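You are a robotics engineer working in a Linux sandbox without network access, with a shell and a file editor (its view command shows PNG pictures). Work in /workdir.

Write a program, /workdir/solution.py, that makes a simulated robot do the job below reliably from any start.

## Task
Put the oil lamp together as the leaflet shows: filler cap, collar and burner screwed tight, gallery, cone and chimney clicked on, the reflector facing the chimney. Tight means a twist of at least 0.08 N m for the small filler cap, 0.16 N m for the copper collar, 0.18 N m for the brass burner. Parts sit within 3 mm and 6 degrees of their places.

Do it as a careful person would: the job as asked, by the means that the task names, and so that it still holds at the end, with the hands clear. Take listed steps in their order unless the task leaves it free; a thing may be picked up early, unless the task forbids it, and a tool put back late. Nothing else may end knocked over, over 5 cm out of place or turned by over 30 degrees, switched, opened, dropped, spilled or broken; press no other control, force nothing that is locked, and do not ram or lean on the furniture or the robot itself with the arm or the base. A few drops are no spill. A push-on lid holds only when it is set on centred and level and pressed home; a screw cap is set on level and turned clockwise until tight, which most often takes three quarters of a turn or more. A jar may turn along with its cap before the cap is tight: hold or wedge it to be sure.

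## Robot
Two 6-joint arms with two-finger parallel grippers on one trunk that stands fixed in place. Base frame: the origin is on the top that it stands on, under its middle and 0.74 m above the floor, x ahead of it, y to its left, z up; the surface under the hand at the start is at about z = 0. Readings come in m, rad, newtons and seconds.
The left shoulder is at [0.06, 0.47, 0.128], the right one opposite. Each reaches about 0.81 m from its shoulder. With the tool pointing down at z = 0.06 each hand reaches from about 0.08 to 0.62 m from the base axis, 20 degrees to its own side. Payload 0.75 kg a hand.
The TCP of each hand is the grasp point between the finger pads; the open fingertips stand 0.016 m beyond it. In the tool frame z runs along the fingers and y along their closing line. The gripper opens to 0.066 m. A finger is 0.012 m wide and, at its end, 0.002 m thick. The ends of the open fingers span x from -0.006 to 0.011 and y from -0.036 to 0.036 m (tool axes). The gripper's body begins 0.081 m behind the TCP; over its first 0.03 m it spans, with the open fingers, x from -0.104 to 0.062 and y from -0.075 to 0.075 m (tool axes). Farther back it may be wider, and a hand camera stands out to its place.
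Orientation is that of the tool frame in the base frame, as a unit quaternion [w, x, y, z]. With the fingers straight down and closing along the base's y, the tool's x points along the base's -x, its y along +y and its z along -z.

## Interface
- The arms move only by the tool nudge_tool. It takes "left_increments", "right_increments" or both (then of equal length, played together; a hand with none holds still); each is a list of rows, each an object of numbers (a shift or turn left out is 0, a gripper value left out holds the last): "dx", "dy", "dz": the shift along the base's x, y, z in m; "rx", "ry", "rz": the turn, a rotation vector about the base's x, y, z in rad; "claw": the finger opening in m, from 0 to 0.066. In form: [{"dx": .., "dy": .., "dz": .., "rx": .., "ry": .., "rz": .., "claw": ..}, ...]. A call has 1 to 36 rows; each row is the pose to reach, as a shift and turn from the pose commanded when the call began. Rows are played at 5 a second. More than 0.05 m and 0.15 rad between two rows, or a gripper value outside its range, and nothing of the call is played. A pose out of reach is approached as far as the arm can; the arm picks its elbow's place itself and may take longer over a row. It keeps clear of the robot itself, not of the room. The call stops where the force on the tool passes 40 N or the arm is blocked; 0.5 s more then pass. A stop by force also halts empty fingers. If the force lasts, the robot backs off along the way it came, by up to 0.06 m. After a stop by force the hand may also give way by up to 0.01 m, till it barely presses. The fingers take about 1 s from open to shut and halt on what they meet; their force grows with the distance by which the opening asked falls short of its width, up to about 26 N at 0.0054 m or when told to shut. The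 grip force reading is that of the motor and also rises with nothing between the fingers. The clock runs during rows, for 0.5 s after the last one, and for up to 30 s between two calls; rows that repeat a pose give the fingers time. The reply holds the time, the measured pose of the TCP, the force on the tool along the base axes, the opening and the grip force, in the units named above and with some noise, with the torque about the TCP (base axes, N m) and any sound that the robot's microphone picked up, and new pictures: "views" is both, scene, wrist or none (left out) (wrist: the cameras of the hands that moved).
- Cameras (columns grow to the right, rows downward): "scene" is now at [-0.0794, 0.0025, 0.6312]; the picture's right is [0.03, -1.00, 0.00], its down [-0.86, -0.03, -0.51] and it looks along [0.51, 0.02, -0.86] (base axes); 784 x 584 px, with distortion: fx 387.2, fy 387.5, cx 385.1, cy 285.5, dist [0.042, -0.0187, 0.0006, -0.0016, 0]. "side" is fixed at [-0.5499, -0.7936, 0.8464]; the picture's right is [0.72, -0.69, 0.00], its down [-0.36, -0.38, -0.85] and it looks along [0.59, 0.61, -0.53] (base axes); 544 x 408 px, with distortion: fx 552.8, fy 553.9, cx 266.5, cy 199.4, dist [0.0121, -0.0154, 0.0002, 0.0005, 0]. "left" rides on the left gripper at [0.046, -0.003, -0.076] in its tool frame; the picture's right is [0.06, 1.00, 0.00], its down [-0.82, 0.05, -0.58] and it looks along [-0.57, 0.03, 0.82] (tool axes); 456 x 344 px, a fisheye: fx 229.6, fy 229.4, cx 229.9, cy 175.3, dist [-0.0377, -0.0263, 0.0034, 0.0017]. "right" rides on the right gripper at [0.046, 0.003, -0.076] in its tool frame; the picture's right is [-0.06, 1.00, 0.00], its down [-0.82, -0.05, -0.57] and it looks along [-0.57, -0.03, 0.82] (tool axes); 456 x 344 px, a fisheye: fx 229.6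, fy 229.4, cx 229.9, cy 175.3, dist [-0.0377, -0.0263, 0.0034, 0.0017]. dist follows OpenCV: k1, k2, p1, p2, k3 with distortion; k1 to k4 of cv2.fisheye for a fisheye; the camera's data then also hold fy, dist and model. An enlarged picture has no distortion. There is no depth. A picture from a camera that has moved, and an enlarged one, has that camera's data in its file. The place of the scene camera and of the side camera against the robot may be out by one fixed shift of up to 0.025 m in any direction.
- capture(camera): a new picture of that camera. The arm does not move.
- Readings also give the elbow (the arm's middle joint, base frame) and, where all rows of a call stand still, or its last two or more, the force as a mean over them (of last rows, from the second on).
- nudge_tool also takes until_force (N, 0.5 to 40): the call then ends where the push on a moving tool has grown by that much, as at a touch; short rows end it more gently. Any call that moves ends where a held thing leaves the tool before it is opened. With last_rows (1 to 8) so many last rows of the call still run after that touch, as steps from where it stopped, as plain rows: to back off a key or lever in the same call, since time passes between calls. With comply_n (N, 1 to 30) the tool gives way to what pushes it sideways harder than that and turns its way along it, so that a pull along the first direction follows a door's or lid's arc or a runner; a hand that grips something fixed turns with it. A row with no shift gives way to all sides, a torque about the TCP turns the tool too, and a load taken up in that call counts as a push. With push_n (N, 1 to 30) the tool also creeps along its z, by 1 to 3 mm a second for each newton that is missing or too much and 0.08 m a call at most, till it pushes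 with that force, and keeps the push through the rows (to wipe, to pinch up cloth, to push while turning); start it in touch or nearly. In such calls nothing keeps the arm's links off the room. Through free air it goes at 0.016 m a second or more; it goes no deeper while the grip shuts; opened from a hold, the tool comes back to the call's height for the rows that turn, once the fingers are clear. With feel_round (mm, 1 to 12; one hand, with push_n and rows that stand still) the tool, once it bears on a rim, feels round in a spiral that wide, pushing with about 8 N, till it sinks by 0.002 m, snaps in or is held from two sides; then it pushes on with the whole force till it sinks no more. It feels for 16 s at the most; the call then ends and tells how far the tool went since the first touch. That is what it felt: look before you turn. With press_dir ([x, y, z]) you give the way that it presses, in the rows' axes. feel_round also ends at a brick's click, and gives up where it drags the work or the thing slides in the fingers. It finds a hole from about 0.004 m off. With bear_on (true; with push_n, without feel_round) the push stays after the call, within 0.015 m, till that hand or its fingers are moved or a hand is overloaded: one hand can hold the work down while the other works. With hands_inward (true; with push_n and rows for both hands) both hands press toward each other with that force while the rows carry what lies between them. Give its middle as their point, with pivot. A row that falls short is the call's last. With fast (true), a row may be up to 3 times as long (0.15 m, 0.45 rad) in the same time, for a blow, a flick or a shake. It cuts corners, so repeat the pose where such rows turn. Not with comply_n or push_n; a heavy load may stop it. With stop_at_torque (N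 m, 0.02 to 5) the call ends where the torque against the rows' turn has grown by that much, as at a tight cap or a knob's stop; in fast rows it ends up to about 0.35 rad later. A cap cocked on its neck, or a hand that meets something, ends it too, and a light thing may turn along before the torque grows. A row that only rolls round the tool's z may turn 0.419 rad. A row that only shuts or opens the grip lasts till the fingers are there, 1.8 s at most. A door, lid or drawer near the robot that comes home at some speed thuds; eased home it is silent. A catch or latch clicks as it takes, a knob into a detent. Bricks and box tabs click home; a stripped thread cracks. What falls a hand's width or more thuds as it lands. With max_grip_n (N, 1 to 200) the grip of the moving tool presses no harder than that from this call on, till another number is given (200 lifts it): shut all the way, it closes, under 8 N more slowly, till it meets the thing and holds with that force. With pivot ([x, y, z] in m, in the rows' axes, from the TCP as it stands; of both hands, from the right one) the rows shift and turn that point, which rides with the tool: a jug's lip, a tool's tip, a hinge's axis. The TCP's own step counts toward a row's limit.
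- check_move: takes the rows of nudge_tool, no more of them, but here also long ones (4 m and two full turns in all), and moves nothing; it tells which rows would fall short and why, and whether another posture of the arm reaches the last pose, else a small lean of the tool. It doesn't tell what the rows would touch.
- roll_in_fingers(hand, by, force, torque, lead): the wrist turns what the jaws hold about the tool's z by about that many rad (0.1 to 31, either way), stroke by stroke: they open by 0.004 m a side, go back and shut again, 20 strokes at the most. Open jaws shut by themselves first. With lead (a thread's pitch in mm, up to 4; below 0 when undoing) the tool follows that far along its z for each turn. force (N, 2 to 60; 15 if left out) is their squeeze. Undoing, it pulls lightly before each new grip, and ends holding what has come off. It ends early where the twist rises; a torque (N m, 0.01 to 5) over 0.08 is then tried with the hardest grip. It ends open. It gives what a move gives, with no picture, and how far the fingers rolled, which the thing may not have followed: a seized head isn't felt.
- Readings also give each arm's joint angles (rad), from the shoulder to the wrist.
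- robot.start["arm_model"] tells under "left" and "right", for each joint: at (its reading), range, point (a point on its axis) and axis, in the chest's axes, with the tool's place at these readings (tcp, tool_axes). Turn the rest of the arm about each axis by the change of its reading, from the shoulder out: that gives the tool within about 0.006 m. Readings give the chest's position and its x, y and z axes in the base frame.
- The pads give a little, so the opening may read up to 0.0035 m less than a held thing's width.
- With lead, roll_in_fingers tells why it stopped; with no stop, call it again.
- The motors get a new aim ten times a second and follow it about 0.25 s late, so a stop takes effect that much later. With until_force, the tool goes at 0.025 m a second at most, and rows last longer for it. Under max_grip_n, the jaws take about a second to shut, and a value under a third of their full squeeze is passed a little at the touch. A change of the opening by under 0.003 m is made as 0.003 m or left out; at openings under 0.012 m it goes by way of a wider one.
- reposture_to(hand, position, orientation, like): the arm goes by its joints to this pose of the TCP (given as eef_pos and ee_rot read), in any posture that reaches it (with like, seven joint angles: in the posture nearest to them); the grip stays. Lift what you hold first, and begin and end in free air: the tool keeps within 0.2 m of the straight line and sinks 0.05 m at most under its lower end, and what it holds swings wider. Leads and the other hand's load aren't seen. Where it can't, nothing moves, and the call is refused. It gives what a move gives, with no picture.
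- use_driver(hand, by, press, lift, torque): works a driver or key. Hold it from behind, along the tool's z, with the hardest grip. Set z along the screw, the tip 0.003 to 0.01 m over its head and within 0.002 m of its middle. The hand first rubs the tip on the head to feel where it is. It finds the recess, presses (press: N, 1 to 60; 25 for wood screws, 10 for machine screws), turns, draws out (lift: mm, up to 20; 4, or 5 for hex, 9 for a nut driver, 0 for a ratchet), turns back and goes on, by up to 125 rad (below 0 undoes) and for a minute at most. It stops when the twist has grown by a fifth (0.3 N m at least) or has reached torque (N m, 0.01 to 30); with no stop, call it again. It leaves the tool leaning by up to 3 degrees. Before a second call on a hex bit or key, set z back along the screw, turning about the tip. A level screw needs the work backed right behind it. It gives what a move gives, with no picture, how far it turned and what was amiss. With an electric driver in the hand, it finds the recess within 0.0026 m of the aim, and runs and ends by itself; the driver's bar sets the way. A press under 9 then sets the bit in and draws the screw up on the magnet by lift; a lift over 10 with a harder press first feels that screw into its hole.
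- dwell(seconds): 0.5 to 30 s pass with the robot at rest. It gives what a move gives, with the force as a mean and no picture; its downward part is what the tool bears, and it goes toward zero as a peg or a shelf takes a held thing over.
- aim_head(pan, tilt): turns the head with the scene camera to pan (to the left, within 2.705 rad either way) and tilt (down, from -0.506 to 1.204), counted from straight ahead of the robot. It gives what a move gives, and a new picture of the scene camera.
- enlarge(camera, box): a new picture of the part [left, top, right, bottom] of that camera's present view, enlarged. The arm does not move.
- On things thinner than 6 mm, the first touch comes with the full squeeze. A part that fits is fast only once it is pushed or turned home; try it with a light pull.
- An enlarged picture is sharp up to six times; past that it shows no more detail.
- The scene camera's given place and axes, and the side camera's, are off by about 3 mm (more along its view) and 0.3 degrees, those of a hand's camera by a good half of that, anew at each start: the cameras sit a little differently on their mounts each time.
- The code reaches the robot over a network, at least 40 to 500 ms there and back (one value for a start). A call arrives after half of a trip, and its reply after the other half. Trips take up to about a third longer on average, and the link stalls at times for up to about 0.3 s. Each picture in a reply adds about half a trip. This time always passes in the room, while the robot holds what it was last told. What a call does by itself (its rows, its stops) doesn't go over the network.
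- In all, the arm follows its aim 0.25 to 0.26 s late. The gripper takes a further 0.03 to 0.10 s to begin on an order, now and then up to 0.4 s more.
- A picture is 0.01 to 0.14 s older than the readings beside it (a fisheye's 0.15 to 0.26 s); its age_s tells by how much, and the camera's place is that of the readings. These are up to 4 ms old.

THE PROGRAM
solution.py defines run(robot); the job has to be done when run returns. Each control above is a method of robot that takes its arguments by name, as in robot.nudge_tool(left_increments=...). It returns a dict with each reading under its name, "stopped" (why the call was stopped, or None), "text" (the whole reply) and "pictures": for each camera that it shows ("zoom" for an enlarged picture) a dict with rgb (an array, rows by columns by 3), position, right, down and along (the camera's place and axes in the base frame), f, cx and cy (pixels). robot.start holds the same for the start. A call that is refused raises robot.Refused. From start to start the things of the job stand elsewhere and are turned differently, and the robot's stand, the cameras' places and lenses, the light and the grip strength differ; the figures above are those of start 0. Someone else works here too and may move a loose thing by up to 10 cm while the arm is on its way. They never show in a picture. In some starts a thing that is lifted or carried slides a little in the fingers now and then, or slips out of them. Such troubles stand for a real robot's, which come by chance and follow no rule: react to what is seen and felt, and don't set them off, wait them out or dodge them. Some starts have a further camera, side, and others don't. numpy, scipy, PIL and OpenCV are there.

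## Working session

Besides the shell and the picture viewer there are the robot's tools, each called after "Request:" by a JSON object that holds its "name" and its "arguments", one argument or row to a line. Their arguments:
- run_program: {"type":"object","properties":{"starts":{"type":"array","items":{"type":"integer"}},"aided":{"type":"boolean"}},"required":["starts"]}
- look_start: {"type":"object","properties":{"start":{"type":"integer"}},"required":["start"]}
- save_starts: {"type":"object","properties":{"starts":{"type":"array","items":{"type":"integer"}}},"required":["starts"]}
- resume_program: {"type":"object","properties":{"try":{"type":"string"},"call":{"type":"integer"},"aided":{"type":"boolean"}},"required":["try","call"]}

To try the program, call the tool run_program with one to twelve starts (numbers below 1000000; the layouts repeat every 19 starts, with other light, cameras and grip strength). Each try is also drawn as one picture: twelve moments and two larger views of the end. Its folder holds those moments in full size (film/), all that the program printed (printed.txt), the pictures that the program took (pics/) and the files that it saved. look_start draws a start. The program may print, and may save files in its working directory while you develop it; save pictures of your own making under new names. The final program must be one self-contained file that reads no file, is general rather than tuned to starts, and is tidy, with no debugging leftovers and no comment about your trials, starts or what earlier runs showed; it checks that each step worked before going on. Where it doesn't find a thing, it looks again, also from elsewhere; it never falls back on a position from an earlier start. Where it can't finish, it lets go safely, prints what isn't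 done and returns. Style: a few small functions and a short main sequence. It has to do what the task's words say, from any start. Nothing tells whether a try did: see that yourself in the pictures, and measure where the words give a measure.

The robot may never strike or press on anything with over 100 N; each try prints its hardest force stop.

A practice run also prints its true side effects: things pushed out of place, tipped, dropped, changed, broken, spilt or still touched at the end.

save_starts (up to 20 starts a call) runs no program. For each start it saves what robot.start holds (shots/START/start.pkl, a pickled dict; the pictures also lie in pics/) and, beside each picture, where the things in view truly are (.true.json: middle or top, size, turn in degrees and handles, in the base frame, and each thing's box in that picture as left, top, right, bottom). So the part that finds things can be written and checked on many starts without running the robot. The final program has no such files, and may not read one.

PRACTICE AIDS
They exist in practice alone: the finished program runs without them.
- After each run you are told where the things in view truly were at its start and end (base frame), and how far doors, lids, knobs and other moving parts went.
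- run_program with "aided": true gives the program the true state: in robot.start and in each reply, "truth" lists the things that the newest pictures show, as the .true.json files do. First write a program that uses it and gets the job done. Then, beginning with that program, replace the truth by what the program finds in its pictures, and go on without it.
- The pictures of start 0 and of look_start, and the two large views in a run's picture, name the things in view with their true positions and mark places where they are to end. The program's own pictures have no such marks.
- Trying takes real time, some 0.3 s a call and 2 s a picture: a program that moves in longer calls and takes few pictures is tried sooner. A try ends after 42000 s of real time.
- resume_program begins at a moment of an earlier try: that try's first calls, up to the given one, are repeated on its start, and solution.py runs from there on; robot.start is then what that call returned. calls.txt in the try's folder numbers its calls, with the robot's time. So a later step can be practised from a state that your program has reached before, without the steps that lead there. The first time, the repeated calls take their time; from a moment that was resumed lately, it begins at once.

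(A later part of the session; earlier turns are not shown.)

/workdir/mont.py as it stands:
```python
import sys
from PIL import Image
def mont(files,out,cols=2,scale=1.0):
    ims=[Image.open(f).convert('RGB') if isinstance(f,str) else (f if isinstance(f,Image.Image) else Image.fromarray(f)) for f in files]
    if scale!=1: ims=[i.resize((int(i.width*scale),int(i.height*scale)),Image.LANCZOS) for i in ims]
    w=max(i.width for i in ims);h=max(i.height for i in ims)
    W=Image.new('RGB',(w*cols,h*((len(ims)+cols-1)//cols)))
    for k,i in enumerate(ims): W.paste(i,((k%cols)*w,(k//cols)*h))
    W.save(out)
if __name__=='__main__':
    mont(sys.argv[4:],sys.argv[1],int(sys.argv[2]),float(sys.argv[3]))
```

```bash
cd /workdir; ls; cat src/10_geom.py src/20_arm.py exp/log.py exp/e5.py
```

```text
c1.py
c2.pkl
c2.py
c3.py
c4.py
c5.py
c6.py
c7.py
c8.py
c9.py
cal.py
dev.py
exp
mont.py
pics
runs
sh.pkl
shots
solution.py
src
start0
truth0.pkl
v
import cv2
import numpy as np
from scipy.spatial.transform import Rotation

MM = 0.001
DEG = np.pi / 180
UP = np.array([0.0, 0.0, 1.0])


class Trouble(Exception):
    """A step did not come out as it should."""


# ---------------------------------------------------------------- poses

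def pose(position=(0, 0, 0), rotation=np.eye(3)):
    out = np.eye(4)
    out[:3, :3], out[:3, 3] = rotation, position
    return out


def shift(x=0.0, y=0.0, z=0.0):
    return pose((x, y, z))


def turn(x=0.0, y=0.0, z=0.0):
    return pose(rotation=cv2.Rodrigues(np.array([x, y, z], float))[0])


def inv(frame):
    return pose(-frame[:3, :3].T @ frame[:3, 3], frame[:3, :3].T)


def apply(frame, points):
    return np.asarray(points) @ frame[:3, :3].T + frame[:3, 3]


def change(new, old):
    """The shift and rotation vector, along the base axes, from one pose to another."""
    return np.r_[new[:3, 3] - old[:3, 3], Rotation.from_matrix(new[:3, :3] @ old[:3, :3].T).as_rotvec()]


def changed(frame, step):
    return pose(frame[:3, 3] + step[:3], turn(*step[3:])[:3, :3] @ frame[:3, :3])


def size(vector):
    return float(np.linalg.norm(vector))


def wrap(angle):
    return (angle + np.pi) % (2 * np.pi) - np.pi


def heading(frame):
    return np.arctan2(frame[1, 0], frame[0, 0])


def lean(frame):
    return np.arccos(np.clip(frame[2, 2], -1, 1))


def standing(x, y, yaw=0.0, z=0.0):
    return shift(x, y, z) @ turn(z=yaw)


# ---------------------------------------------------------------- kinematics

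UPPER_ARM, FOREARM, HAND_LENGTH, ELBOW_SET = 0.306, 0.3, 0.1998, 0.1959
JOINT_LOW = np.array([-3.054, -1.815, 0.035, -3.054, -1.832, -3.054])
JOINT_HIGH = np.array([3.054, 1.221, 3.106, 3.054, 2.199, 3.054])


def shoulder(side):
    """side is 1 for the left arm and -1 for the right one."""
    return np.array([0.06, 0.47 * side, 0.128])


def links(side, q):
    """The frames of the upper arm, the forearm and the tool."""
    upper = pose(shoulder(side)) @ turn(z=-side * q[0]) @ turn(y=q[1] + ELBOW_SET)
    fore = upper @ shift(z=UPPER_ARM) @ turn(y=q[2] - ELBOW_SET)
    wrist = fore @ shift(z=FOREARM) @ turn(z=-side * q[3]) @ turn(y=q[4])
    return upper, fore, wrist @ turn(z=-side * q[5]) @ shift(z=HAND_LENGTH)


def forward(side, q):
    return links(side, q)[2]


def jacobian(side, q):
    here = forward(side, q)
    return np.stack([change(forward(side, q + d), here) for d in np.eye(6) * 1e-4], 1) / 1e-4


def inverse(side, tool, margin=0.1):
    """The joint angles of a tool pose, elbow up, or None where a joint would be too near its end."""
    to_wrist = tool[:3, 3] - HAND_LENGTH * tool[:3, 2] - shoulder(side)
    span = size(to_wrist)
    if not 0.1 < span < UPPER_ARM + FOREARM - 0.1 * margin:
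        return None
    azimuth = np.arctan2(to_wrist[1], to_wrist[0])
    pitch = np.arccos(to_wrist[2] / span)
    upper = pitch - np.arccos((UPPER_ARM ** 2 + span ** 2 - FOREARM ** 2) / (2 * UPPER_ARM * span))
    fore = pitch + np.arccos((FOREARM ** 2 + span ** 2 - UPPER_ARM ** 2) / (2 * FOREARM * span))
    m = (turn(z=azimuth) @ turn(y=fore)).T @ tool
    q = np.array([-side * azimuth, upper - ELBOW_SET, fore - upper + ELBOW_SET, -side * np.arctan2(m[1, 2], m[0, 2]),
                  lean(m), -side * np.arctan2(m[2, 1], -m[2, 0])])
    inside = (q > JOINT_LOW + margin).all() and (q < JOINT_HIGH - margin).all()
    return q if inside and q[4] > 3 * margin else None


def gravity_load(side, q):
    """The torque of the arm's own weight on each joint, roughly."""
    upper, fore, tool = links(side, q)
    wrist = apply(tool, [0, 0, -HAND_LENGTH])
    weights = [(apply(upper, [0, 0, 0.15]), 8.0), (apply(fore, [0, 0, 0.15]), 9.0), (apply(tool, [0, 0, -0.11]), 8.5)]
    bend = np.cross(fore[:3, 2], tool[:3, 2])
    joints = [(upper[:3, 3], upper[:3, 1], 0), (fore[:3, 3], upper[:3, 1], 1),
              (wrist, -side * fore[:3, 2], 2), (wrist, bend / (size(bend) + 1e-9), 2)]
    load = [sum(np.cross(at - origin, -weight * UP) @ axis for at, weight in weights[first:])
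            for origin, axis, first in joints]
    return np.r_[0.0, load, 0.0]


# ---------------------------------------------------------------- the arms

OPEN = 0.066
SAG = np.array([0, 2.6, 2.6, 12, 5, 0]) * 1e-3           # rad of droop for each N m of load
DEAD_BAND = np.array([5, 10, 8, 6, 6, 4]) * 1e-3         # rad that a joint trails its command by friction
JOINT_STEP = np.array([0.7, 1.0, 1.0, 1.5, 1.5, 3]) * 1e-3   # joint errors not worth correcting


class Arm:
    """One arm. Its poses are true ones: the readings with the calibrated joint offsets added."""

    def __init__(self, robot, name):
        self.robot, self.name, self.side = robot, name, 1 if name == "left" else -1
        self.offsets = np.zeros(6)
        self.take(robot.start)
        self.lose_command()

    def take(self, reply):
        self.reply = reply
        angles = np.array(reply[self.name + "_joint angles"])[[0, 1, 3, 4, 5, 6]]
        miss = np.r_[reply[self.name + "_eef_pos"] - forward(self.side, angles)[:3, 3], 0, 0, 0]
        rows = jacobian(self.side, angles)[:3]
        self.read = angles + rows.T @ np.linalg.solve(rows @ rows.T + 0.01 * np.eye(3), miss[:3])
        self.opening = reply[self.name + "_opening"]
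        self.force = np.array(reply.get(self.name + "_mean force", reply[self.name + "_force"]))

    @property
    def q(self):
        return self.read + self.offsets

    @property
    def tool(self):
        return forward(self.side, self.q)

    def droop(self, q):
        return SAG * gravity_load(self.side, q)

    def lose_command(self):
        """Start afresh on what the motors were last told, and on how the joints trail it."""
        self.command = self.read - self.droop(self.read)
        self.bias = np.zeros(6)
        self.band = DEAD_BAND.copy()
        self.doubt = np.array([np.diag([b, 0.4 * b]) ** 2 for b in DEAD_BAND])

    def play(self, commands, claw=None, **options):
        """Send joint commands as rows. Returns whether all of them were played."""
        commands, done = list(commands), True
        while commands and done:
            batch, commands = commands[:36], commands[36:]
            start = forward(self.side, self.command)
            rows = [dict(zip(("dx", "dy", "dz", "rx", "ry", "rz"), change(forward(self.side, q), start).tolist()))
                    for q in batch]
            if claw is not None:
                rows = [dict(row, claw=float(claw)) for row in rows]
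            self.take(self.robot.nudge_tool(**{self.name + "_increments": rows}, **options))
            self.command = batch[-1]
            done = self.reply["stopped"] is None and not any("out of reach" in key for key in self.reply)
        if not done:
            self.lose_command()
        return done

    def ramp(self, start, end, step):
        """Joint commands from start to end, with the tool going step metres a row at most."""
        count = 1
        while True:
            path = [start + (end - start) * k / count for k in range(count + 1)]
            tools = [forward(self.side, q) for q in path]
            moves = np.array([change(b, a) for a, b in zip(tools, tools[1:])])
            need = max(np.linalg.norm(moves[:, :3], axis=1).max() / step, np.linalg.norm(moves[:, 3:], axis=1).max() / 0.14)
            if need <= 1:
                return path[1:]
            count = max(count + 1, int(count * need))

    def creep(self, q, step=0.01, **options):
        """A short, exact move: each joint is led by as much as it has been seen to trail."""
        goal = q - self.offsets
        way = np.sign(goal - self.read) * (abs(goal - self.read) > JOINT_STEP)
        aim = goal - self.droop(goal) + self.bias
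        end = np.where(way != 0, aim + way * self.band, self.command)
        first = np.where(way != 0, end - (goal - self.read), self.command)
        path = self.ramp(first, end, step)
        if not self.play(path + [end], **options):
            return False
        for j in np.flatnonzero(way):
            h = np.array([1.0, way[j]])
            self.doubt[j] += np.diag([1.0e-3 + 0.02 * abs(end[j] - first[j]), 0.3e-3]) ** 2
            gain = self.doubt[j] @ h / (h @ self.doubt[j] @ h + 1e-3 ** 2)
            self.bias[j], self.band[j] = np.array([self.bias[j], self.band[j]]) + gain * (goal[j] - self.read[j])
            self.doubt[j] -= np.outer(gain, h @ self.doubt[j])
        self.band = np.clip(self.band, 0.3 * DEAD_BAND, 2.5 * DEAD_BAND)
        return True

    def joints_for(self, tool):
        q = inverse(self.side, tool, margin=0.02)
        if q is None:
            raise Trouble(f"the {self.name} arm does not reach a pose")
        return q

    def settle(self, tool, within=0.6 * MM, lever=0.02, tries=5):
        """Creep to a pose until the point lever metres beyond the TCP is within reach of its place."""
        q = self.joints_for(tool)
        for _ in range(tries):
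            miss = change(self.tool @ shift(z=lever), tool @ shift(z=lever))
            if size(miss[:2]) < within and abs(miss[2]) < 2 * within and size(miss[3:]) < 0.6 * DEG:
                break
            if not self.creep(q):
                raise Trouble(f"the {self.name} hand was stopped: {self.reply['stopped']}")

    def travel(self, waypoints, step=0.04, **options):
        """Go through free air by way of these joint angles."""
        path, start = [], self.command
        for q in waypoints:
            end = q - self.offsets - self.droop(q) + self.bias
            path, start = path + self.ramp(start, end, step), end
        if not self.play(path + [start], **options):
            raise Trouble(f"the {self.name} hand was stopped: {self.reply['stopped']}")
        self.doubt += np.array([np.diag([0.3 * b, 0.1 * b]) ** 2 for b in DEAD_BAND])

    def grip(self, width, newtons=200, rows=2):
        self.play([self.command] * rows, claw=width, max_grip_n=newtons)


import pickle
np.set_printoptions(precision=2,suppress=True,linewidth=200)
class Log:
    def __init__(s,robot):
        s.r=robot; s.start=robot.start; s.Refused=robot.Refused; s.n=0
        s.f=open('log.pkl','wb'); s.save('start',{},robot.start)
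    def save(s,name,kw,rep):
        d=dict(rep); s.last=rep
        if 'truth' in rep:
            s.__dict__.setdefault('T',{}).update({t['name'].split()[-1]:t for t in rep['truth'] if not(t['name']=='leaflet' and abs(t['centre'][1])>.5)})
        d['pictures']={c:{k:(v if k!='rgb' else cv2.imencode('.png',v)[1]) for k,v in p.items()} for c,p in rep.get('pictures',{}).items()}
        pickle.dump((s.n,name,kw,d),s.f); s.f.flush()
    def __getattr__(s,name):
        fn=getattr(s.r,name)
        def call(**kw):
            s.n+=1
            rep=fn(**kw); s.save(name,kw,rep); return rep
        return call
def show(A,t='',goal=None):
    r=A.reply; n=A.name
    ex={k:v for k,v in r.items() if not k.startswith(('left_','right_','chest','head')) and k not in('text','truth','pictures','time_s') and v is not None and 'joints allow' not in k}
    e=change(A.tool,goal)*np.r_[[1000]*3,[57.3]*3] if goal is not None else ''
    print(f'#{A.robot.n}',t,'p',A.tool[:3,3]*1000,e,'F',A.force,'M',r[n+'_moment'],'op',A.opening,r[n+'_grip_force'],ex or '')
def tshow(robot,*names):
    for n in names: t=robot.T[n]; print('   T',n,t['centre'],t['yaw'],t['tilt'],{k:v for k,v in t.items() if k not in('name','centre','yaw','tilt','size','foot_top_z')} or '')
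def downward(x,y,z,yaw): return standing(x,y,yaw,z)@turn(y=np.pi)
def tpose(robot,n,off=(0,0,0)):
    t=robot.T[n]; return standing(t['centre'][0],t['centre'][1],t['yaw']*DEG)@pose(off)
def run(robot):
    robot=Log(robot); R=Arm(robot,'right'); L=Arm(robot,'left')
    L.offsets=np.array([-1.05,0.04,-0.12,1.05,1.87,-0.65])*DEG; R.offsets=np.array([-1.25,0.32,0.02,1.45,1.54,-5.58])*DEG
    R.travel([R.joints_for(downward(.26,-.5,.28,0))])
    def go(A,T,t='',**kw):
        A.travel([A.joints_for(T)]); show(A,t+' travel',T)
    def st(A,T,t='',n=3):
        for i in range(n): A.creep(A.joints_for(T)); show(A,t+' creep',T)
    F=tpose(robot,'fount',(0,-.0047,0)); x,y=F[:2,3]
    go(L,downward(x,y,.13,-1.2)); st(L,downward(x,y,.11,-1.2),n=2); st(L,downward(x,y,.09,-1.2),n=2); st(L,downward(x,y,.072,-1.2),n=2)
    print(L.band*1000,L.bias*1000)
    L.grip(0); show(L,'grip')
    st(L,downward(x,y,.085,-1.2),n=2)
    go(L,downward(.225,.035,.088,-2.2)); robot.capture(camera='scene'); tshow(robot,'fount')
    st(L,downward(.225,.035,.080,-2.2),n=1)
    T=downward(.225,.035,.05,-2.2); L.creep(L.joints_for(T),until_force=4); show(L,'until',T)
    for i in range(2): L.play([L.command]*3); show(L,'hold',T)
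    L.grip(OPEN); show(L,'open',T)
    L.play([L.command]*3); show(L,'hold',T)
    st(L,downward(.225,.035,.1,-2.2),n=3); print(L.band*1000,L.bias*1000)
    r=robot.reposture_to(hand='left',position=[.2,.1,.14],orientation=[0,0,1,0]); L.take(r); show(L,'repost'); print(r['text'][-400:])
    L.command=inverse(1,downward(.2,.1,.14,0)); L.bias[:]=0
    c=robot.T['cap']['centre']
    go(L,downward(c[0],c[1],.08,-1.7)); st(L,downward(c[0],c[1],.05,-1.7),n=2); st(L,downward(c[0],c[1],.021,-1.7),n=3); print(L.band*1000,L.bias*1000)
    L.grip(0,15); show(L,'grip'); robot.capture(camera='left');  tshow(robot,'cap')
    st(L,downward(c[0],c[1],.06,-1.7),n=1)
    go(L,downward(c[0],c[1],.11,-1.7)); robot.capture(camera='scene'); tshow(robot,'fount','cap')
    F=tpose(robot,'fount',(0,-.0047,0)); x,y,_=apply(F,[-.0505,-.0141,0]); print('filler',x,y)
    go(L,downward(x,y,.12,-1.7)); st(L,downward(x,y,.105,-1.7),n=2); st(L,downward(x,y,.093,-1.7),n=2)
    robot.capture(camera='left'); robot.enlarge(camera='left',box=[150,40,330,220]);robot.capture(camera='scene'); tshow(robot,'fount','cap')
```

```bash
cd /workdir; cat cal.py; cat c1.py; cat dev.py
```

```text
"""dimension calibration tools (development only)"""
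from dev import *
from scipy.spatial.transform import Rotation as Rot
from scipy.optimize import least_squares
from exp.base import project, rv, logr, truth, quat
def lathe_edges(prof,sharp,eye,at=(0,0),n=72,nside=None):
    """all candidate points: returns P,T,ok  (fixed topology)"""
    prof=np.array(prof,float); at=np.array([at[0],at[1],0.]); e=eye-at
    d=np.diff(prof,axis=0); ln=np.linalg.norm(d,axis=1); nrm=np.stack([d[:,1],-d[:,0]],1)/ln[:,None]
    th=np.linspace(0,2*np.pi,n,endpoint=False); c,s=np.cos(th),np.sin(th); z0=np.zeros(n)
    Ps,Ts,ok=[],[],[]
    for i in range(1,len(prof)-1):
        r,z=prof[i]
        f=[nn[0]*(e[0]*c+e[1]*s-r)+nn[1]*(e[2]-z) for nn in nrm[i-1:i+1]]
        Ps.append(np.stack([r*c,r*s,z0+z],1)); Ts.append(np.stack([-s,c,z0],1))
        ok.append(((f[0]>0)|(f[1]>0)) if i in sharp else (f[0]*f[1]<0))
    rho,phi=np.hypot(e[0],e[1]),np.arctan2(e[1],e[0])
    for i in range(len(d)):
        k=nside[i] if nside is not None else 4
        u=(np.arange(k)+.5)/k; rz=prof[i]+u[:,None]*d[i]
        cs=(prof[i,0]-nrm[i,1]*(e[2]-prof[i,1])/(nrm[i,0]+1e-9))/rho
        for sg in (1,-1):
            a=phi+sg*np.arccos(np.clip(cs,-1,1))
            Ps.append(np.stack([rz[:,0]*np.cos(a),rz[:,0]*np.sin(a),rz[:,1]],1))
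            Ts.append(np.tile([d[i,0]*np.cos(a),d[i,0]*np.sin(a),d[i,1]]/ln[i],(k,1))); ok.append(np.full(k,abs(cs)<1 and d[i,1]>0))
    return np.concatenate(Ps)+at,np.concatenate(Ts),np.concatenate(ok)
def lathe_inside(prof,at,Q):
    S=4000; pr=np.array(prof); lo=pr[:,1].min()-.001
    img=np.zeros((int((pr[:,1].max()-lo)*S)+4,int(pr[:,0].max()*S)+4),np.uint8)
    cv2.fillPoly(img,[np.round(np.stack([pr[:,0],pr[:,1]-lo],1)*S).astype(np.int32)],1)
    img=cv2.erode(img,np.ones((3,3),np.uint8))
    r=np.round(np.hypot(Q[...,0]-at[0],Q[...,1]-at[1])*S).astype(int); z=np.round((Q[...,2]-lo)*S).astype(int)
    return img[np.clip(z,0,img.shape[0]-1),np.clip(r,0,img.shape[1]-1)]>0
def box_edges(lo,hi,which='all',k=6):
    Ps,Ts=[],[]; lo,hi=np.array(lo),np.array(hi); u=(np.arange(k)+.5)/k
    for a in range(3):
        b,c=(a+1)%3,(a+2)%3
        for vb in (0,1):
            for vc in (0,1):
                p=np.zeros((k,3)); p[:,a]=lo[a]+u*(hi[a]-lo[a]); p[:,b]=(lo,hi)[vb][b]; p[:,c]=(lo,hi)[vc][c]
                if which=='top' and not np.allclose(p[:,2],hi[2]): continue
                Ps.append(p); Ts.append(np.tile(np.eye(3)[a],(k,1)))
    P_=np.concatenate(Ps); return P_,np.concatenate(Ts),np.ones(len(P_),bool)
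def model_edges(parts,eye,vis=True):
    out=[]
    for p in parts:
        if p[0]=='lathe': out.append(lathe_edges(p[1],p[2],eye,p[3]))
        elif p[0]=='ghost': out.append(lathe_edges(p[1],p[2],eye,p[3]))
        elif p[0]=='box': out.append(box_edges(p[1],p[2]))
        elif p[0]=='rect': out.append(box_edges(p[1],p[2],'top'))
        elif p[0]=='pts': out.append((p[1],p[2],np.ones(len(p[1]),bool)))
    Pp,T,ok=[np.concatenate(x) for x in zip(*out)]
    if vis:
        u=eye-Pp; u/=np.linalg.norm(u,axis=1)[:,None]
        Q=Pp[:,None]+u[:,None]*np.geomspace(.0006,.12,60)[None,:,None]
        for p in parts:
            if p[0]=='lathe': ok&=~lathe_inside(p[1],p[3],Q).any(1)
            elif p[0]=='box': ok&=~((Q>np.array(p[1])+2e-4)&(Q<np.array(p[2])-2e-4)).all(2).any(1)
    return Pp,T,ok
def find_edges(img,uv,nr,reach):
    s=np.arange(-reach-2,reach+3); tan=np.stack([-nr[:,1],nr[:,0]],1)
    xy=(uv[:,None,None]+s[None,None,:,None]*nr[:,None,None]+np.array([-1.5,0,1.5])[None,:,None,None]*tan[:,None,None]).astype(np.float32)
    N=len(uv); pr=cv2.remap(img,xy.reshape(N*3,-1,2),None,cv2.INTER_LINEAR,borderMode=cv2.BORDER_REPLICATE).reshape(N,3,-1,3).mean(1)
    g=np.linalg.norm(pr[:,2:]-pr[:,:-2],axis=2); lum=(pr[:,2:]+pr[:,:-2]).mean(2)/2+30
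    a,b,c=g[:,:-2],g[:,1:-1],g[:,2:]; st=b/lum[:,1:-1]
    sc=np.where((b>=a)&(b>c),np.sqrt(st),0)*np.exp(-.5*(s[2:-2]/(reach*.6))**2)
    j=sc.argmax(1); i=np.arange(N); a,b,c=a[i,j],b[i,j],c[i,j]
    return s[2:-2][j]+np.clip(.5*(a-c)/(a-2*b+c-1e-9),-.5,.5),np.where(sc[i,j]>0,st[i,j],0)
class Obs:
    def __init__(s,pic,p,R,sig):
        s.pic=pic; s.p=np.array(p,float); s.R=R; s.p0=s.p.copy(); s.R0=R.copy(); s.sig=np.array(sig)
        s.img=cv2.GaussianBlur(pic['rgb'].astype(np.float32),(0,0),0.8); s.mask=None
    def geom(s,parts,x=np.zeros(6),vis=True):
        R=rv(x[3:])@s.R; p=s.p+x[:3]
        Pp,T,ok=model_edges(parts,R.T@(s.pic['position']-p),vis); W=Pp@R.T+p
        uv=project(s.pic,W)
        if not vis: return uv
        t=project(s.pic,W+T@R.T*1e-4)-uv; t/=np.linalg.norm(t,axis=1)[:,None]+1e-12
        h,w=s.img.shape[:2]; ok&=(uv[:,0]>3)&(uv[:,0]<w-4)&(uv[:,1]>3)&(uv[:,1]<h-4)
        return uv,np.stack([-t[:,1],t[:,0]],1),ok
    def coarse(s,parts,reach):
        uv,nr,ok=s.geom(parts); uv,nr=uv[ok],nr[ok]
        im=cv2.GaussianBlur(s.img,(0,0),1.); gx,gy=cv2.Sobel(im,-1,1,0)/8,cv2.Sobel(im,-1,0,1)/8; lum=im.mean(2)+30
        maps=[cv2.GaussianBlur(np.pad(np.tanh((np.linalg.norm(gx*np.cos(a)+gy*np.sin(a),axis=2)-.7*np.linalg.norm(-gx*np.sin(a)+gy*np.cos(a),axis=2)).clip(0)/lum/.05).astype(np.float32),reach),(0,0),1.5) for a in np.arange(12)*np.pi/12]
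        b=np.round(np.arctan2(nr[:,1],nr[:,0])/np.pi*12).astype(int)%12
        sc=sum(maps[k][y:y+2*reach+1,x:x+2*reach+1] for k,(x,y) in zip(b,np.round(uv).astype(int)))
        dy,dx=np.array(np.unravel_index(sc.argmax(),sc.shape))-reach
        z=(s.p-s.pic['position'])@s.pic['along']
        s.p=s.p+(dx*s.pic['right']+dy*s.pic['down'])*z/s.pic['f']
    def draw(s,parts,k=1,crop=True):
        uv,nr,ok=s.geom(parts); im=cv2.resize(s.pic['rgb'],None,fx=k,fy=k,interpolation=cv2.INTER_CUBIC)
        q=(uv[ok]+.5)*k-.5
        for x,y in q: cv2.circle(im,(int(round(x*8)),int(round(y*8))),6,(0,255,0),-1,cv2.LINE_AA,3)
        if crop:
            lo=np.maximum(q.min(0).astype(int)-15,0); hi=q.max(0).astype(int)+15; im=im[lo[1]:hi[1],lo[0]:hi[0]]
        return im
def bundle(obs,make,D,free,reaches,dsig=.002):
    D=dict(D); D0=dict(D); nf=len(free)
    for reach in reaches:
        parts=make(D); H=np.zeros((nf+6*len(obs),)*2); g=np.zeros(len(H)); stats=[]
        for k,o in enumerate(obs):
            uv,nr,ok=o.geom(parts); off,st=find_edges(o.img,uv[ok],nr[ok],reach)
            J=np.zeros((ok.sum(),len(H)))
            for a in range(6):
                x=np.zeros(6); x[a]=1e-5; J[:,nf+6*k+a]=((o.geom(parts,x,False)-uv)[ok]*nr[ok]).sum(1)/1e-5
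            for a,n in enumerate(free):
                D2=dict(D); D2[n]+=1e-5; J[:,a]=((o.geom(make(D2),vis=False)-uv)[ok]*nr[ok]).sum(1)/1e-5
            sg=max(.4,reach/4); w=np.clip((st-.04)/.15,0,1)/(1+(off/sg)**2)/sg**2
            H+=J.T@(J*w[:,None]); g+=J.T@(w*off); stats.append(np.mean((abs(off)<1)&(st>.06)))
            sl=slice(nf+6*k,nf+6*k+6); H[sl,sl]+=np.diag(1/o.sig**2); g[sl]-=np.r_[o.p-o.p0,logr(o.R@o.R0.T)]/o.sig**2
        for a,n in enumerate(free): H[a,a]+=1/dsig**2; g[a]-=(D[n]-D0[n])/dsig**2
        x=np.linalg.solve(H,g)
        for a,n in enumerate(free): D[n]+=x[a]
        for k,o in enumerate(obs): o.p=o.p+x[nf+6*k:][:3]; o.R=rv(x[nf+6*k+3:][:3])@o.R
    sd=np.sqrt(np.diag(np.linalg.inv(H)))
    print(' '.join(f'{n}={D[n]*1000:.2f}({sd[a]*1000:.2f})' for a,n in enumerate(free))); print('inl',np.round(stats,2))
    return D
SC={s:load(f'/workdir/runs/006_start{s}') for s in (0,2,4,7,14,16)}
IDX={n:4+i for i,n in enumerate(['fount','cap','collar','burner','gallery','cone','chimney','holder','reflector'])}
def scene_obs(name,off=(0,0,0),use=None,zc=None):
    out=[]
    for s,L in SC.items():
        T=truth(L[0][3]); T.update(truth(L[3][3])); t=T[name]; R=rv([0,0,np.radians(t['yaw'])])
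        p=np.array(t['centre']); p[2]=0
        out.append(Obs(P(L,IDX[use or name]),p+R@np.array(off),R,[.02,.02,.02,.005,.005,.02]))
    return out
from cal import *
D=dict(R0=.069,h0=.004,R1=.066,h1=.039,R2=.062,h2=.047,h3=.053,rn=.015,ri=.011,H=.066,fx=-.046,fy=-.012,fr=.008,fi=.0057,fH=.066,bx=.062,bX=.078,by=.0135,bz=.046,sx=.070,sX=.075,sy=.0105)
def make(d):
    g=type('G',(),d)
    return [('lathe',[(0,0),(g.R0,0),(g.R0,g.h0),(g.R1,g.h0),(g.R1,g.h1),(g.R2,g.h2),(g.rn,g.h3),(g.rn,g.H),(g.ri,g.H),(g.ri,.02),(0,.02)],{2,5,7,8},(0,0)),
     ('lathe',[(0,.048),(g.fr,.048),(g.fr,g.fH),(g.fi,g.fH),(g.fi,.049),(0,.049)],{2,3},(g.fx,g.fy)),
     ('box',(-g.by,g.bx,.004),(g.by,g.bX,g.bz)),('rect',(-g.sy,g.sx,0),(g.sy,g.sX,g.bz))]
if __name__=='__main__':
    obs=scene_obs('fount',(0,-.0045,0))
    for o in obs: o.coarse(make(D),80)
    D=bundle(obs,make,D,['fx','fy'],[14,10,8,6])
    free=[k for k in D if k not in("R0","h3","bx","H")]
    D=bundle(obs,make,D,free,[8,6,4,4,3,3])
    ho=[]
    for k in (41,57,70,75):
        o=Obs(pic(5,k),np.array([.161,.088,0])+rv([0,0,np.radians(-124)])@[0,-.0045,0],rv([0,0,np.radians(-124)]),[.03]*3+[.1]*3); o.coarse(make(D),70); ho.append(o)
    bundle(ho,make,D,[],[14,10,8,6,4,4])
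    D=bundle(obs+ho,make,D,free,[4,4,3,3,3])
    for o in obs+ho: print((o.p-o.p0)*1000,np.degrees(logr(o.R@o.R0.T)).round(2))
    mont([o.draw(make(D),1.3) for o in obs[:3]]+[o.draw(make(D),2.3) for o in ho[1:]],'v/a.png',3)
import pickle, json, glob, os, numpy as np, cv2
from PIL import Image
from mont import mont
np.set_printoptions(precision=4,suppress=True,linewidth=200)
def rundir(n):
    return sorted(glob.glob(f'/workdir/runs/{n:03d}_*'))[0] if isinstance(n,int) else n
def load(n):
    out=[]
    with open(rundir(n)+'/log.pkl','rb') as f:
        while True:
            try: out.append(pickle.load(f))
            except EOFError: break
    return out
def pic(n,call,cam=None):
    fs=sorted(glob.glob(rundir(n)+f'/pics/{call:03d}_{cam or "*"}.png'))
    f=fs[0]; d=json.load(open(f[:-4]+'.json'))
    for k in ('position','right','down','along','dist'):
        if k in d: d[k]=np.array(d[k])
    d['rgb']=np.array(Image.open(f).convert('RGB')); return d

def dec(p):
    p=dict(p); p['rgb']=cv2.imdecode(p['rgb'],cv2.IMREAD_COLOR); return p
def P(L,call,cam=None):
    d=[r for n,_,_,r in L if n==call][0]['pictures']
    return dec(d[cam] if cam else list(d.values())[0])
```

```bash
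cd /workdir; ls runs; cat runs/008_start11/printed.txt; cat runs/008_start11/calls.txt | cut -c1-250; cat exp/base.py | head -80; cat c5.py
```

```text
002_start1
003_start1
004_start1
005_start1
006_start0
006_start14
006_start16
006_start2
006_start4
006_start7
007_start11
007_start3
007_start6
008_start11
#2  travel p [258.22 -40.53 139.6 ] [ 1.24 -0.93  9.6  -0.78 -0.67  0.15] F [ 0.6 -1.5  1.5] M [0.13, 0.02, -0.02] op 0.0661 0.1 
#3  creep p [257.66 -40.88 109.18] [ 0.69 -1.28 -0.82 -0.29 -0.4   0.07] F [ 0.2 -1.   1.7] M [0.11, 0.03, 0.01] op 0.0661 0.0 
#4  creep p [257.11 -38.75 110.46] [0.13 0.85 0.46 0.16 0.16 0.01] F [-2.4  7.7 -2.8] M [-0.07, -0.08, 0.0] op 0.0661 0.0 
#5  creep p [255.71 -40.57  90.47] [-1.27 -0.97  0.47  0.1  -0.42 -0.42] F [ 0.3 -2.5  3. ] M [0.07, 0.07, 0.03] op 0.0661 0.1 
#6  creep p [256.72 -38.5   90.67] [-0.26  1.1   0.67  0.3   0.19 -0.03] F [-0.4  2.6 -0.2] M [0.02, -0.02, 0.01] op 0.0661 0.1 
#7  creep p [255.79 -40.17  72.83] [-1.19 -0.57  0.83  0.07  0.28  0.01] F [-0.5 -1.7  1.3] M [0.13, 0.02, -0.02] op 0.0661 0.0 
#8  creep p [256.17 -39.62  70.64] [-0.81 -0.02 -1.36  0.2   0.14 -0.01] F [ 3.  -6.5  0.3] M [0.07, 0.06, 0.03] op 0.0661 0.0 
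[ 2.3  10.15  8.03  3.16  3.15  4.  ] [-2.34 -4.2  10.11  5.59 -3.4   0.  ]
#9 grip p [256.59 -38.95  70.31]  F [ 2.43 -6.86  1.88] M [0.13, 0.03, 0.04] op 0.0283 29.2 
#10  creep p [257.26 -39.51  82.72] [ 0.29  0.09 -2.28  0.19  0.03  0.34] F [0.5 1.4 0.8] M [-0.08, -0.05, 0.02] op 0.0275 29.9 
#11  creep p [257.25 -39.52  82.73] [ 0.27  0.08 -2.27  0.15  0.13  0.21] F [-0.5 -0.7 -0.5] M [-0.08, -0.06, 0.06] op 0.0275 30.2 
Traceback (most recent call last):
  File "solution.py", line 289, in run
    go(L,downward(.225,.035,.088,-2.2)); robot.capture(camera='scene'); tshow(robot,'fount')
    ~~^^^^^^^^^^^^^^^^^^^^^^^^^^^^^^^^^
  File "solution.py", line 281, in go
    A.travel([A.joints_for(T)]); show(A,t+' travel',T)
    ~~~~~~~~^^^^^^^^^^^^^^^^^^^
  File "solution.py", line 241, in travel
    raise Trouble(f"the {self.name} hand was stopped: {self.reply['stopped']}")
<run_path>.Trouble: the left hand was stopped: stopped in row 3 (left hand): the held thing left the tool; the commanded pose is now the measured one
1 3.2 s nudge_tool
2 6.1 s nudge_tool
3 7.7 s nudge_tool
4 9.0 s nudge_tool
5 10.7 s nudge_tool
6 11.9 s nudge_tool
7 13.5 s nudge_tool
8 14.7 s nudge_tool
9 16.6 s nudge_tool
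10 18.1 s nudge_tool
11 19.4 s nudge_tool
12 21.4 s nudge_tool
import json, pickle, cv2, numpy as np
from scipy.spatial.transform import Rotation as Rot
np.set_printoptions(precision=4,suppress=True,linewidth=200)
class Log:
    def __init__(s,robot):
        s.r=robot; s.start=robot.start; s.Refused=robot.Refused; s.n=0
        s.f=open('log.pkl','wb'); s.save('start',{},robot.start)
    def save(s,name,kw,rep):
        d=dict(rep)
        d['pictures']={c:{k:(v if k!='rgb' else cv2.imencode('.png',v)[1]) for k,v in p.items()} for c,p in rep.get('pictures',{}).items()}
        pickle.dump((s.n,name,kw,d),s.f); s.f.flush()
    def __getattr__(s,name):
        fn=getattr(s.r,name)
        def call(**kw):
            s.n+=1
            rep=fn(**kw); s.save(name,kw,rep); return rep
        return call
def quat(q): return Rot.from_quat([q[1],q[2],q[3],q[0]]).as_matrix()
def rv(v): return Rot.from_rotvec(v).as_matrix()
def logr(R): return Rot.from_matrix(R).as_rotvec()
def down(yaw): return rv([0,0,yaw])@np.diag([-1.,1,-1])
def row(d,r=(0,0,0),claw=None):
    o=dict(zip(('dx','dy','dz','rx','ry','rz'),map(float,list(d)+list(r))))
    if claw is not None: o['claw']=float(claw)
    return o
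class Arm:
    def __init__(s,robot,side):
        s.robot=robot; s.side=side; s.read(robot.start); s.cp=s.p.copy(); s.cR=s.R.copy()
    def read(s,r):
        s.last=r
        s.p=np.array(r[s.side+'_eef_pos']); s.R=quat(r[s.side+'_ee_rot']); s.q=np.array(r[s.side+'_joint angles'])
        s.F=np.array(r[s.side+'_force']); s.M=np.array(r[s.side+'_moment']); s.op=r[s.side+'_opening']; s.gf=r[s.side+'_grip_force']
    def rows(s,rows,**kw):
        r=s.robot.nudge_tool(**{s.side+'_increments':rows},**kw); s.read(r)
        if r['stopped'] is None:
            l=rows[-1]; s.cp=s.cp+[l.get(k,0) for k in('dx','dy','dz')]; s.cR=rv([l.get(k,0) for k in('rx','ry','rz')])@s.cR
        else:
            print('STOP',r['stopped']); s.cp=s.p.copy(); s.cR=s.R.copy()
        return r
    def go(s,p=None,R=None,step=0.03,claw=None,hold=0,**kw):
        d=np.zeros(3) if p is None else np.array(p)-s.cp; w=np.zeros(3) if R is None else logr(R@s.cR.T)
        n=min(36-hold,max(1,int(np.ceil(max(np.linalg.norm(d)/step,np.linalg.norm(w)/0.14)))))
        return s.rows([row(d*k/n,w*k/n,claw) for k in list(range(1,n+1))+[n]*hold],**kw)
    def show(s,t=''):
        print(t,'t=%.1f'%s.last['time_s'],'p',s.p*1000,'err',(s.p-s.cp)*1000,'rot',np.degrees(logr(s.R@s.cR.T)).round(2),'F',s.F,'M',s.M,'op',s.op,s.gf)
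def project(pic,P):
    d=np.atleast_2d(P)-pic['position']
    x,y,z=d@pic['right'],d@pic['down'],d@pic['along']
    k=pic.get('dist'); 
    if pic.get('model')=='fisheye':
        r=np.hypot(x,y)+1e-12; t=np.arctan2(r,z); td=t*(1+k[0]*t**2+k[1]*t**4+k[2]*t**6+k[3]*t**8); u,v=x/r*td,y/r*td
    else:
        u,v=x/z,y/z
        if k is not None:
            r2=u*u+v*v; g=1+k[0]*r2+k[1]*r2**2+k[4]*r2**3
            u,v=u*g+2*k[2]*u*v+k[3]*(r2+2*u*u),v*g+k[2]*(r2+2*v*v)+2*k[3]*u*v
    return np.stack([pic['cx']+pic['f']*u,pic['cy']+pic.get('fy',pic['f'])*v],-1)
def truth(r):
    return {t['name'].split()[-1]:t for t in r['truth'] if not(t['name']=='leaflet' and abs(t['centre'][1])>.5)}
def zoom(robot,cam,pic,P,half):
    c=project(pic,P)[0]; h,w=(584,784) if cam=='scene' else (344,456)
    half=min(half,w/2); hy=half*h/w
    x=np.clip(c[0],half,w-half); y=np.clip(c[1],hy,h-hy)
    return robot.enlarge(camera=cam,box=[int(round(v)) for v in (x-half,y-hy,x+half,y+hy)])['pictures']['zoom']
CAMP=np.array([0.046,0,-0.076]); 
def lookpose(target,az,el,dist):
    """tool pose whose camera sits at azimuth az, elevation el from the target, seeing it 15 deg off the tool's z"""
    u=np.array([np.cos(az)*np.cos(el),np.sin(az)*np.cos(el),np.sin(el)])
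    c=np.array(target)+dist*u
    y=np.array([-np.sin(az),np.cos(az),0.]); 
    return c,u,y
from cal import *
import sys
G=lambda d:type('G',(),{k:v for k,v in d.items()})
mm=lambda **k:{a:b/1000 for a,b in k.items()}
def cap(d):
    g=G(d); return [('lathe',[(0,0),(g.r0,0),(g.R,g.h0),(g.R,g.h1),(g.rt,g.H),(0,g.H)],{4},(0,0))]
def collar(d):
    g=G(d); return [('lathe',[(0,0),(g.r0,0),(g.R,g.h0),(g.R,g.h1-.001),(g.rs,g.h1),(g.rn,g.h1),(g.rn,g.H-.0008),(g.rt,g.H),(g.ri,g.H),(g.ri,.001),(0,.001)],{4,5,7,8},(0,0))]
def burner(d):
    g=G(d); return [('lathe',[(0,0),(g.r0,0),(g.R,g.h0),(g.R,g.h1-.001),(g.rs,g.h1),(g.rn,g.h1),(g.rn,g.H-.001),(g.rt,g.H),(g.ri,g.H),(g.ri,.001),(0,.001)],{4,5,7,8},(0,0))]
def gallery(d):
    g=G(d); return [('lathe',[(g.ri,.0001),(g.ri+1e-4,0),(g.R,0),(g.R,g.h1),(g.rw,g.h1),(g.rw,g.hf),(g.ri,g.hf),(g.ri,0)],{3,4,6},(0,0))]
def cone(d):
    g=G(d); return [('lathe',[(0,0),(g.R,0),(g.R,g.h1),(g.r2,.025),(g.r3,.029),(g.rt,g.H),(g.ri,g.H),(g.ri,.001),(0,.001)],{6},(0,0))]
S={'cap':(cap,mm(r0=11.5,R=12.5,h0=1.5,h1=19,rt=11.3,H=20.5),['R'],(0,0,0),[(85,[.184,.238])]),
 'collar':(collar,mm(r0=19,R=20,h0=1.5,h1=14,rs=18.5,rn=12.5,rt=12,ri=8,H=26),[],(0,0,0),[(80,[.231,.407])]),
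 'burner':(burner,mm(r0=19,R=22,h0=4,h1=23,rs=21,rn=10.5,rt=9.5,ri=7,H=33),[],(-.006,0,0),[(65,[.3015,.118])]),
 'gallery':(gallery,mm(ri=11,R=29.5,h1=9,rw=26,hf=2),[],(0,0,0),[(31,[.312,.014]),(36,[.312,.014])]),
 'cone':(cone,mm(R=16,h1=19,r2=13.5,r3=9.5,rt=7,ri=6,H=31),[],(0,0,0),[(16,[.121,-.197]),(21,[.121,-.197])])}
if __name__=='__main__':
  ims=[]
  # scene shift from the fount
  import c1
  D=dict(c1.D,h0=.0028,R1=.06665,h1=.03834,R2=.06252,h2=.04694,rn=.01505,ri=.01096,fx=-.05043,fy=-.01414,fr=.00802,fi=.00586,fH=.06397,bX=.07834,by=.01288,bz=.04567,sx=.06998,sX=.07533,sy=.00881)
  fo=scene_obs('fount',(0,-.0045,0))
  for o in fo: o.coarse(c1.make(D),80)
  bundle(fo,c1.make,D,[],[10,8,6,4,3,3]); sh=[o.p-o.p0 for o in fo]; pickle.dump(sh,open('sh.pkl','wb'))
  for n,(mk,D,fix,off,hand) in S.items():
    obs=scene_obs(n,off)
    for o,s in zip(obs,sh): o.p=o.p0=o.p+s; o.sig[:3]=.002; o.coarse(mk(D),14)
    for k,xy in hand:
        o=Obs(pic(5,k),xy+[0],np.eye(3),[.01,.01,.004,.05,.05,.05]); o.coarse(mk(D),110); obs.append(o)
    print(n); bundle(obs,mk,D,[],[8,6,5]); D=bundle(obs,mk,D,[k for k in D if k!='H'],[6,5,4,4,3,3,3],.001)
    for o in [obs[3]]+obs[6:][-1:]+[obs[0]]:
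        im=o.draw(mk(D),2); im=o.draw(mk(D),2*330/max(im.shape)); ims.append(im)
  mont(ims,'v/a.png',5)
```

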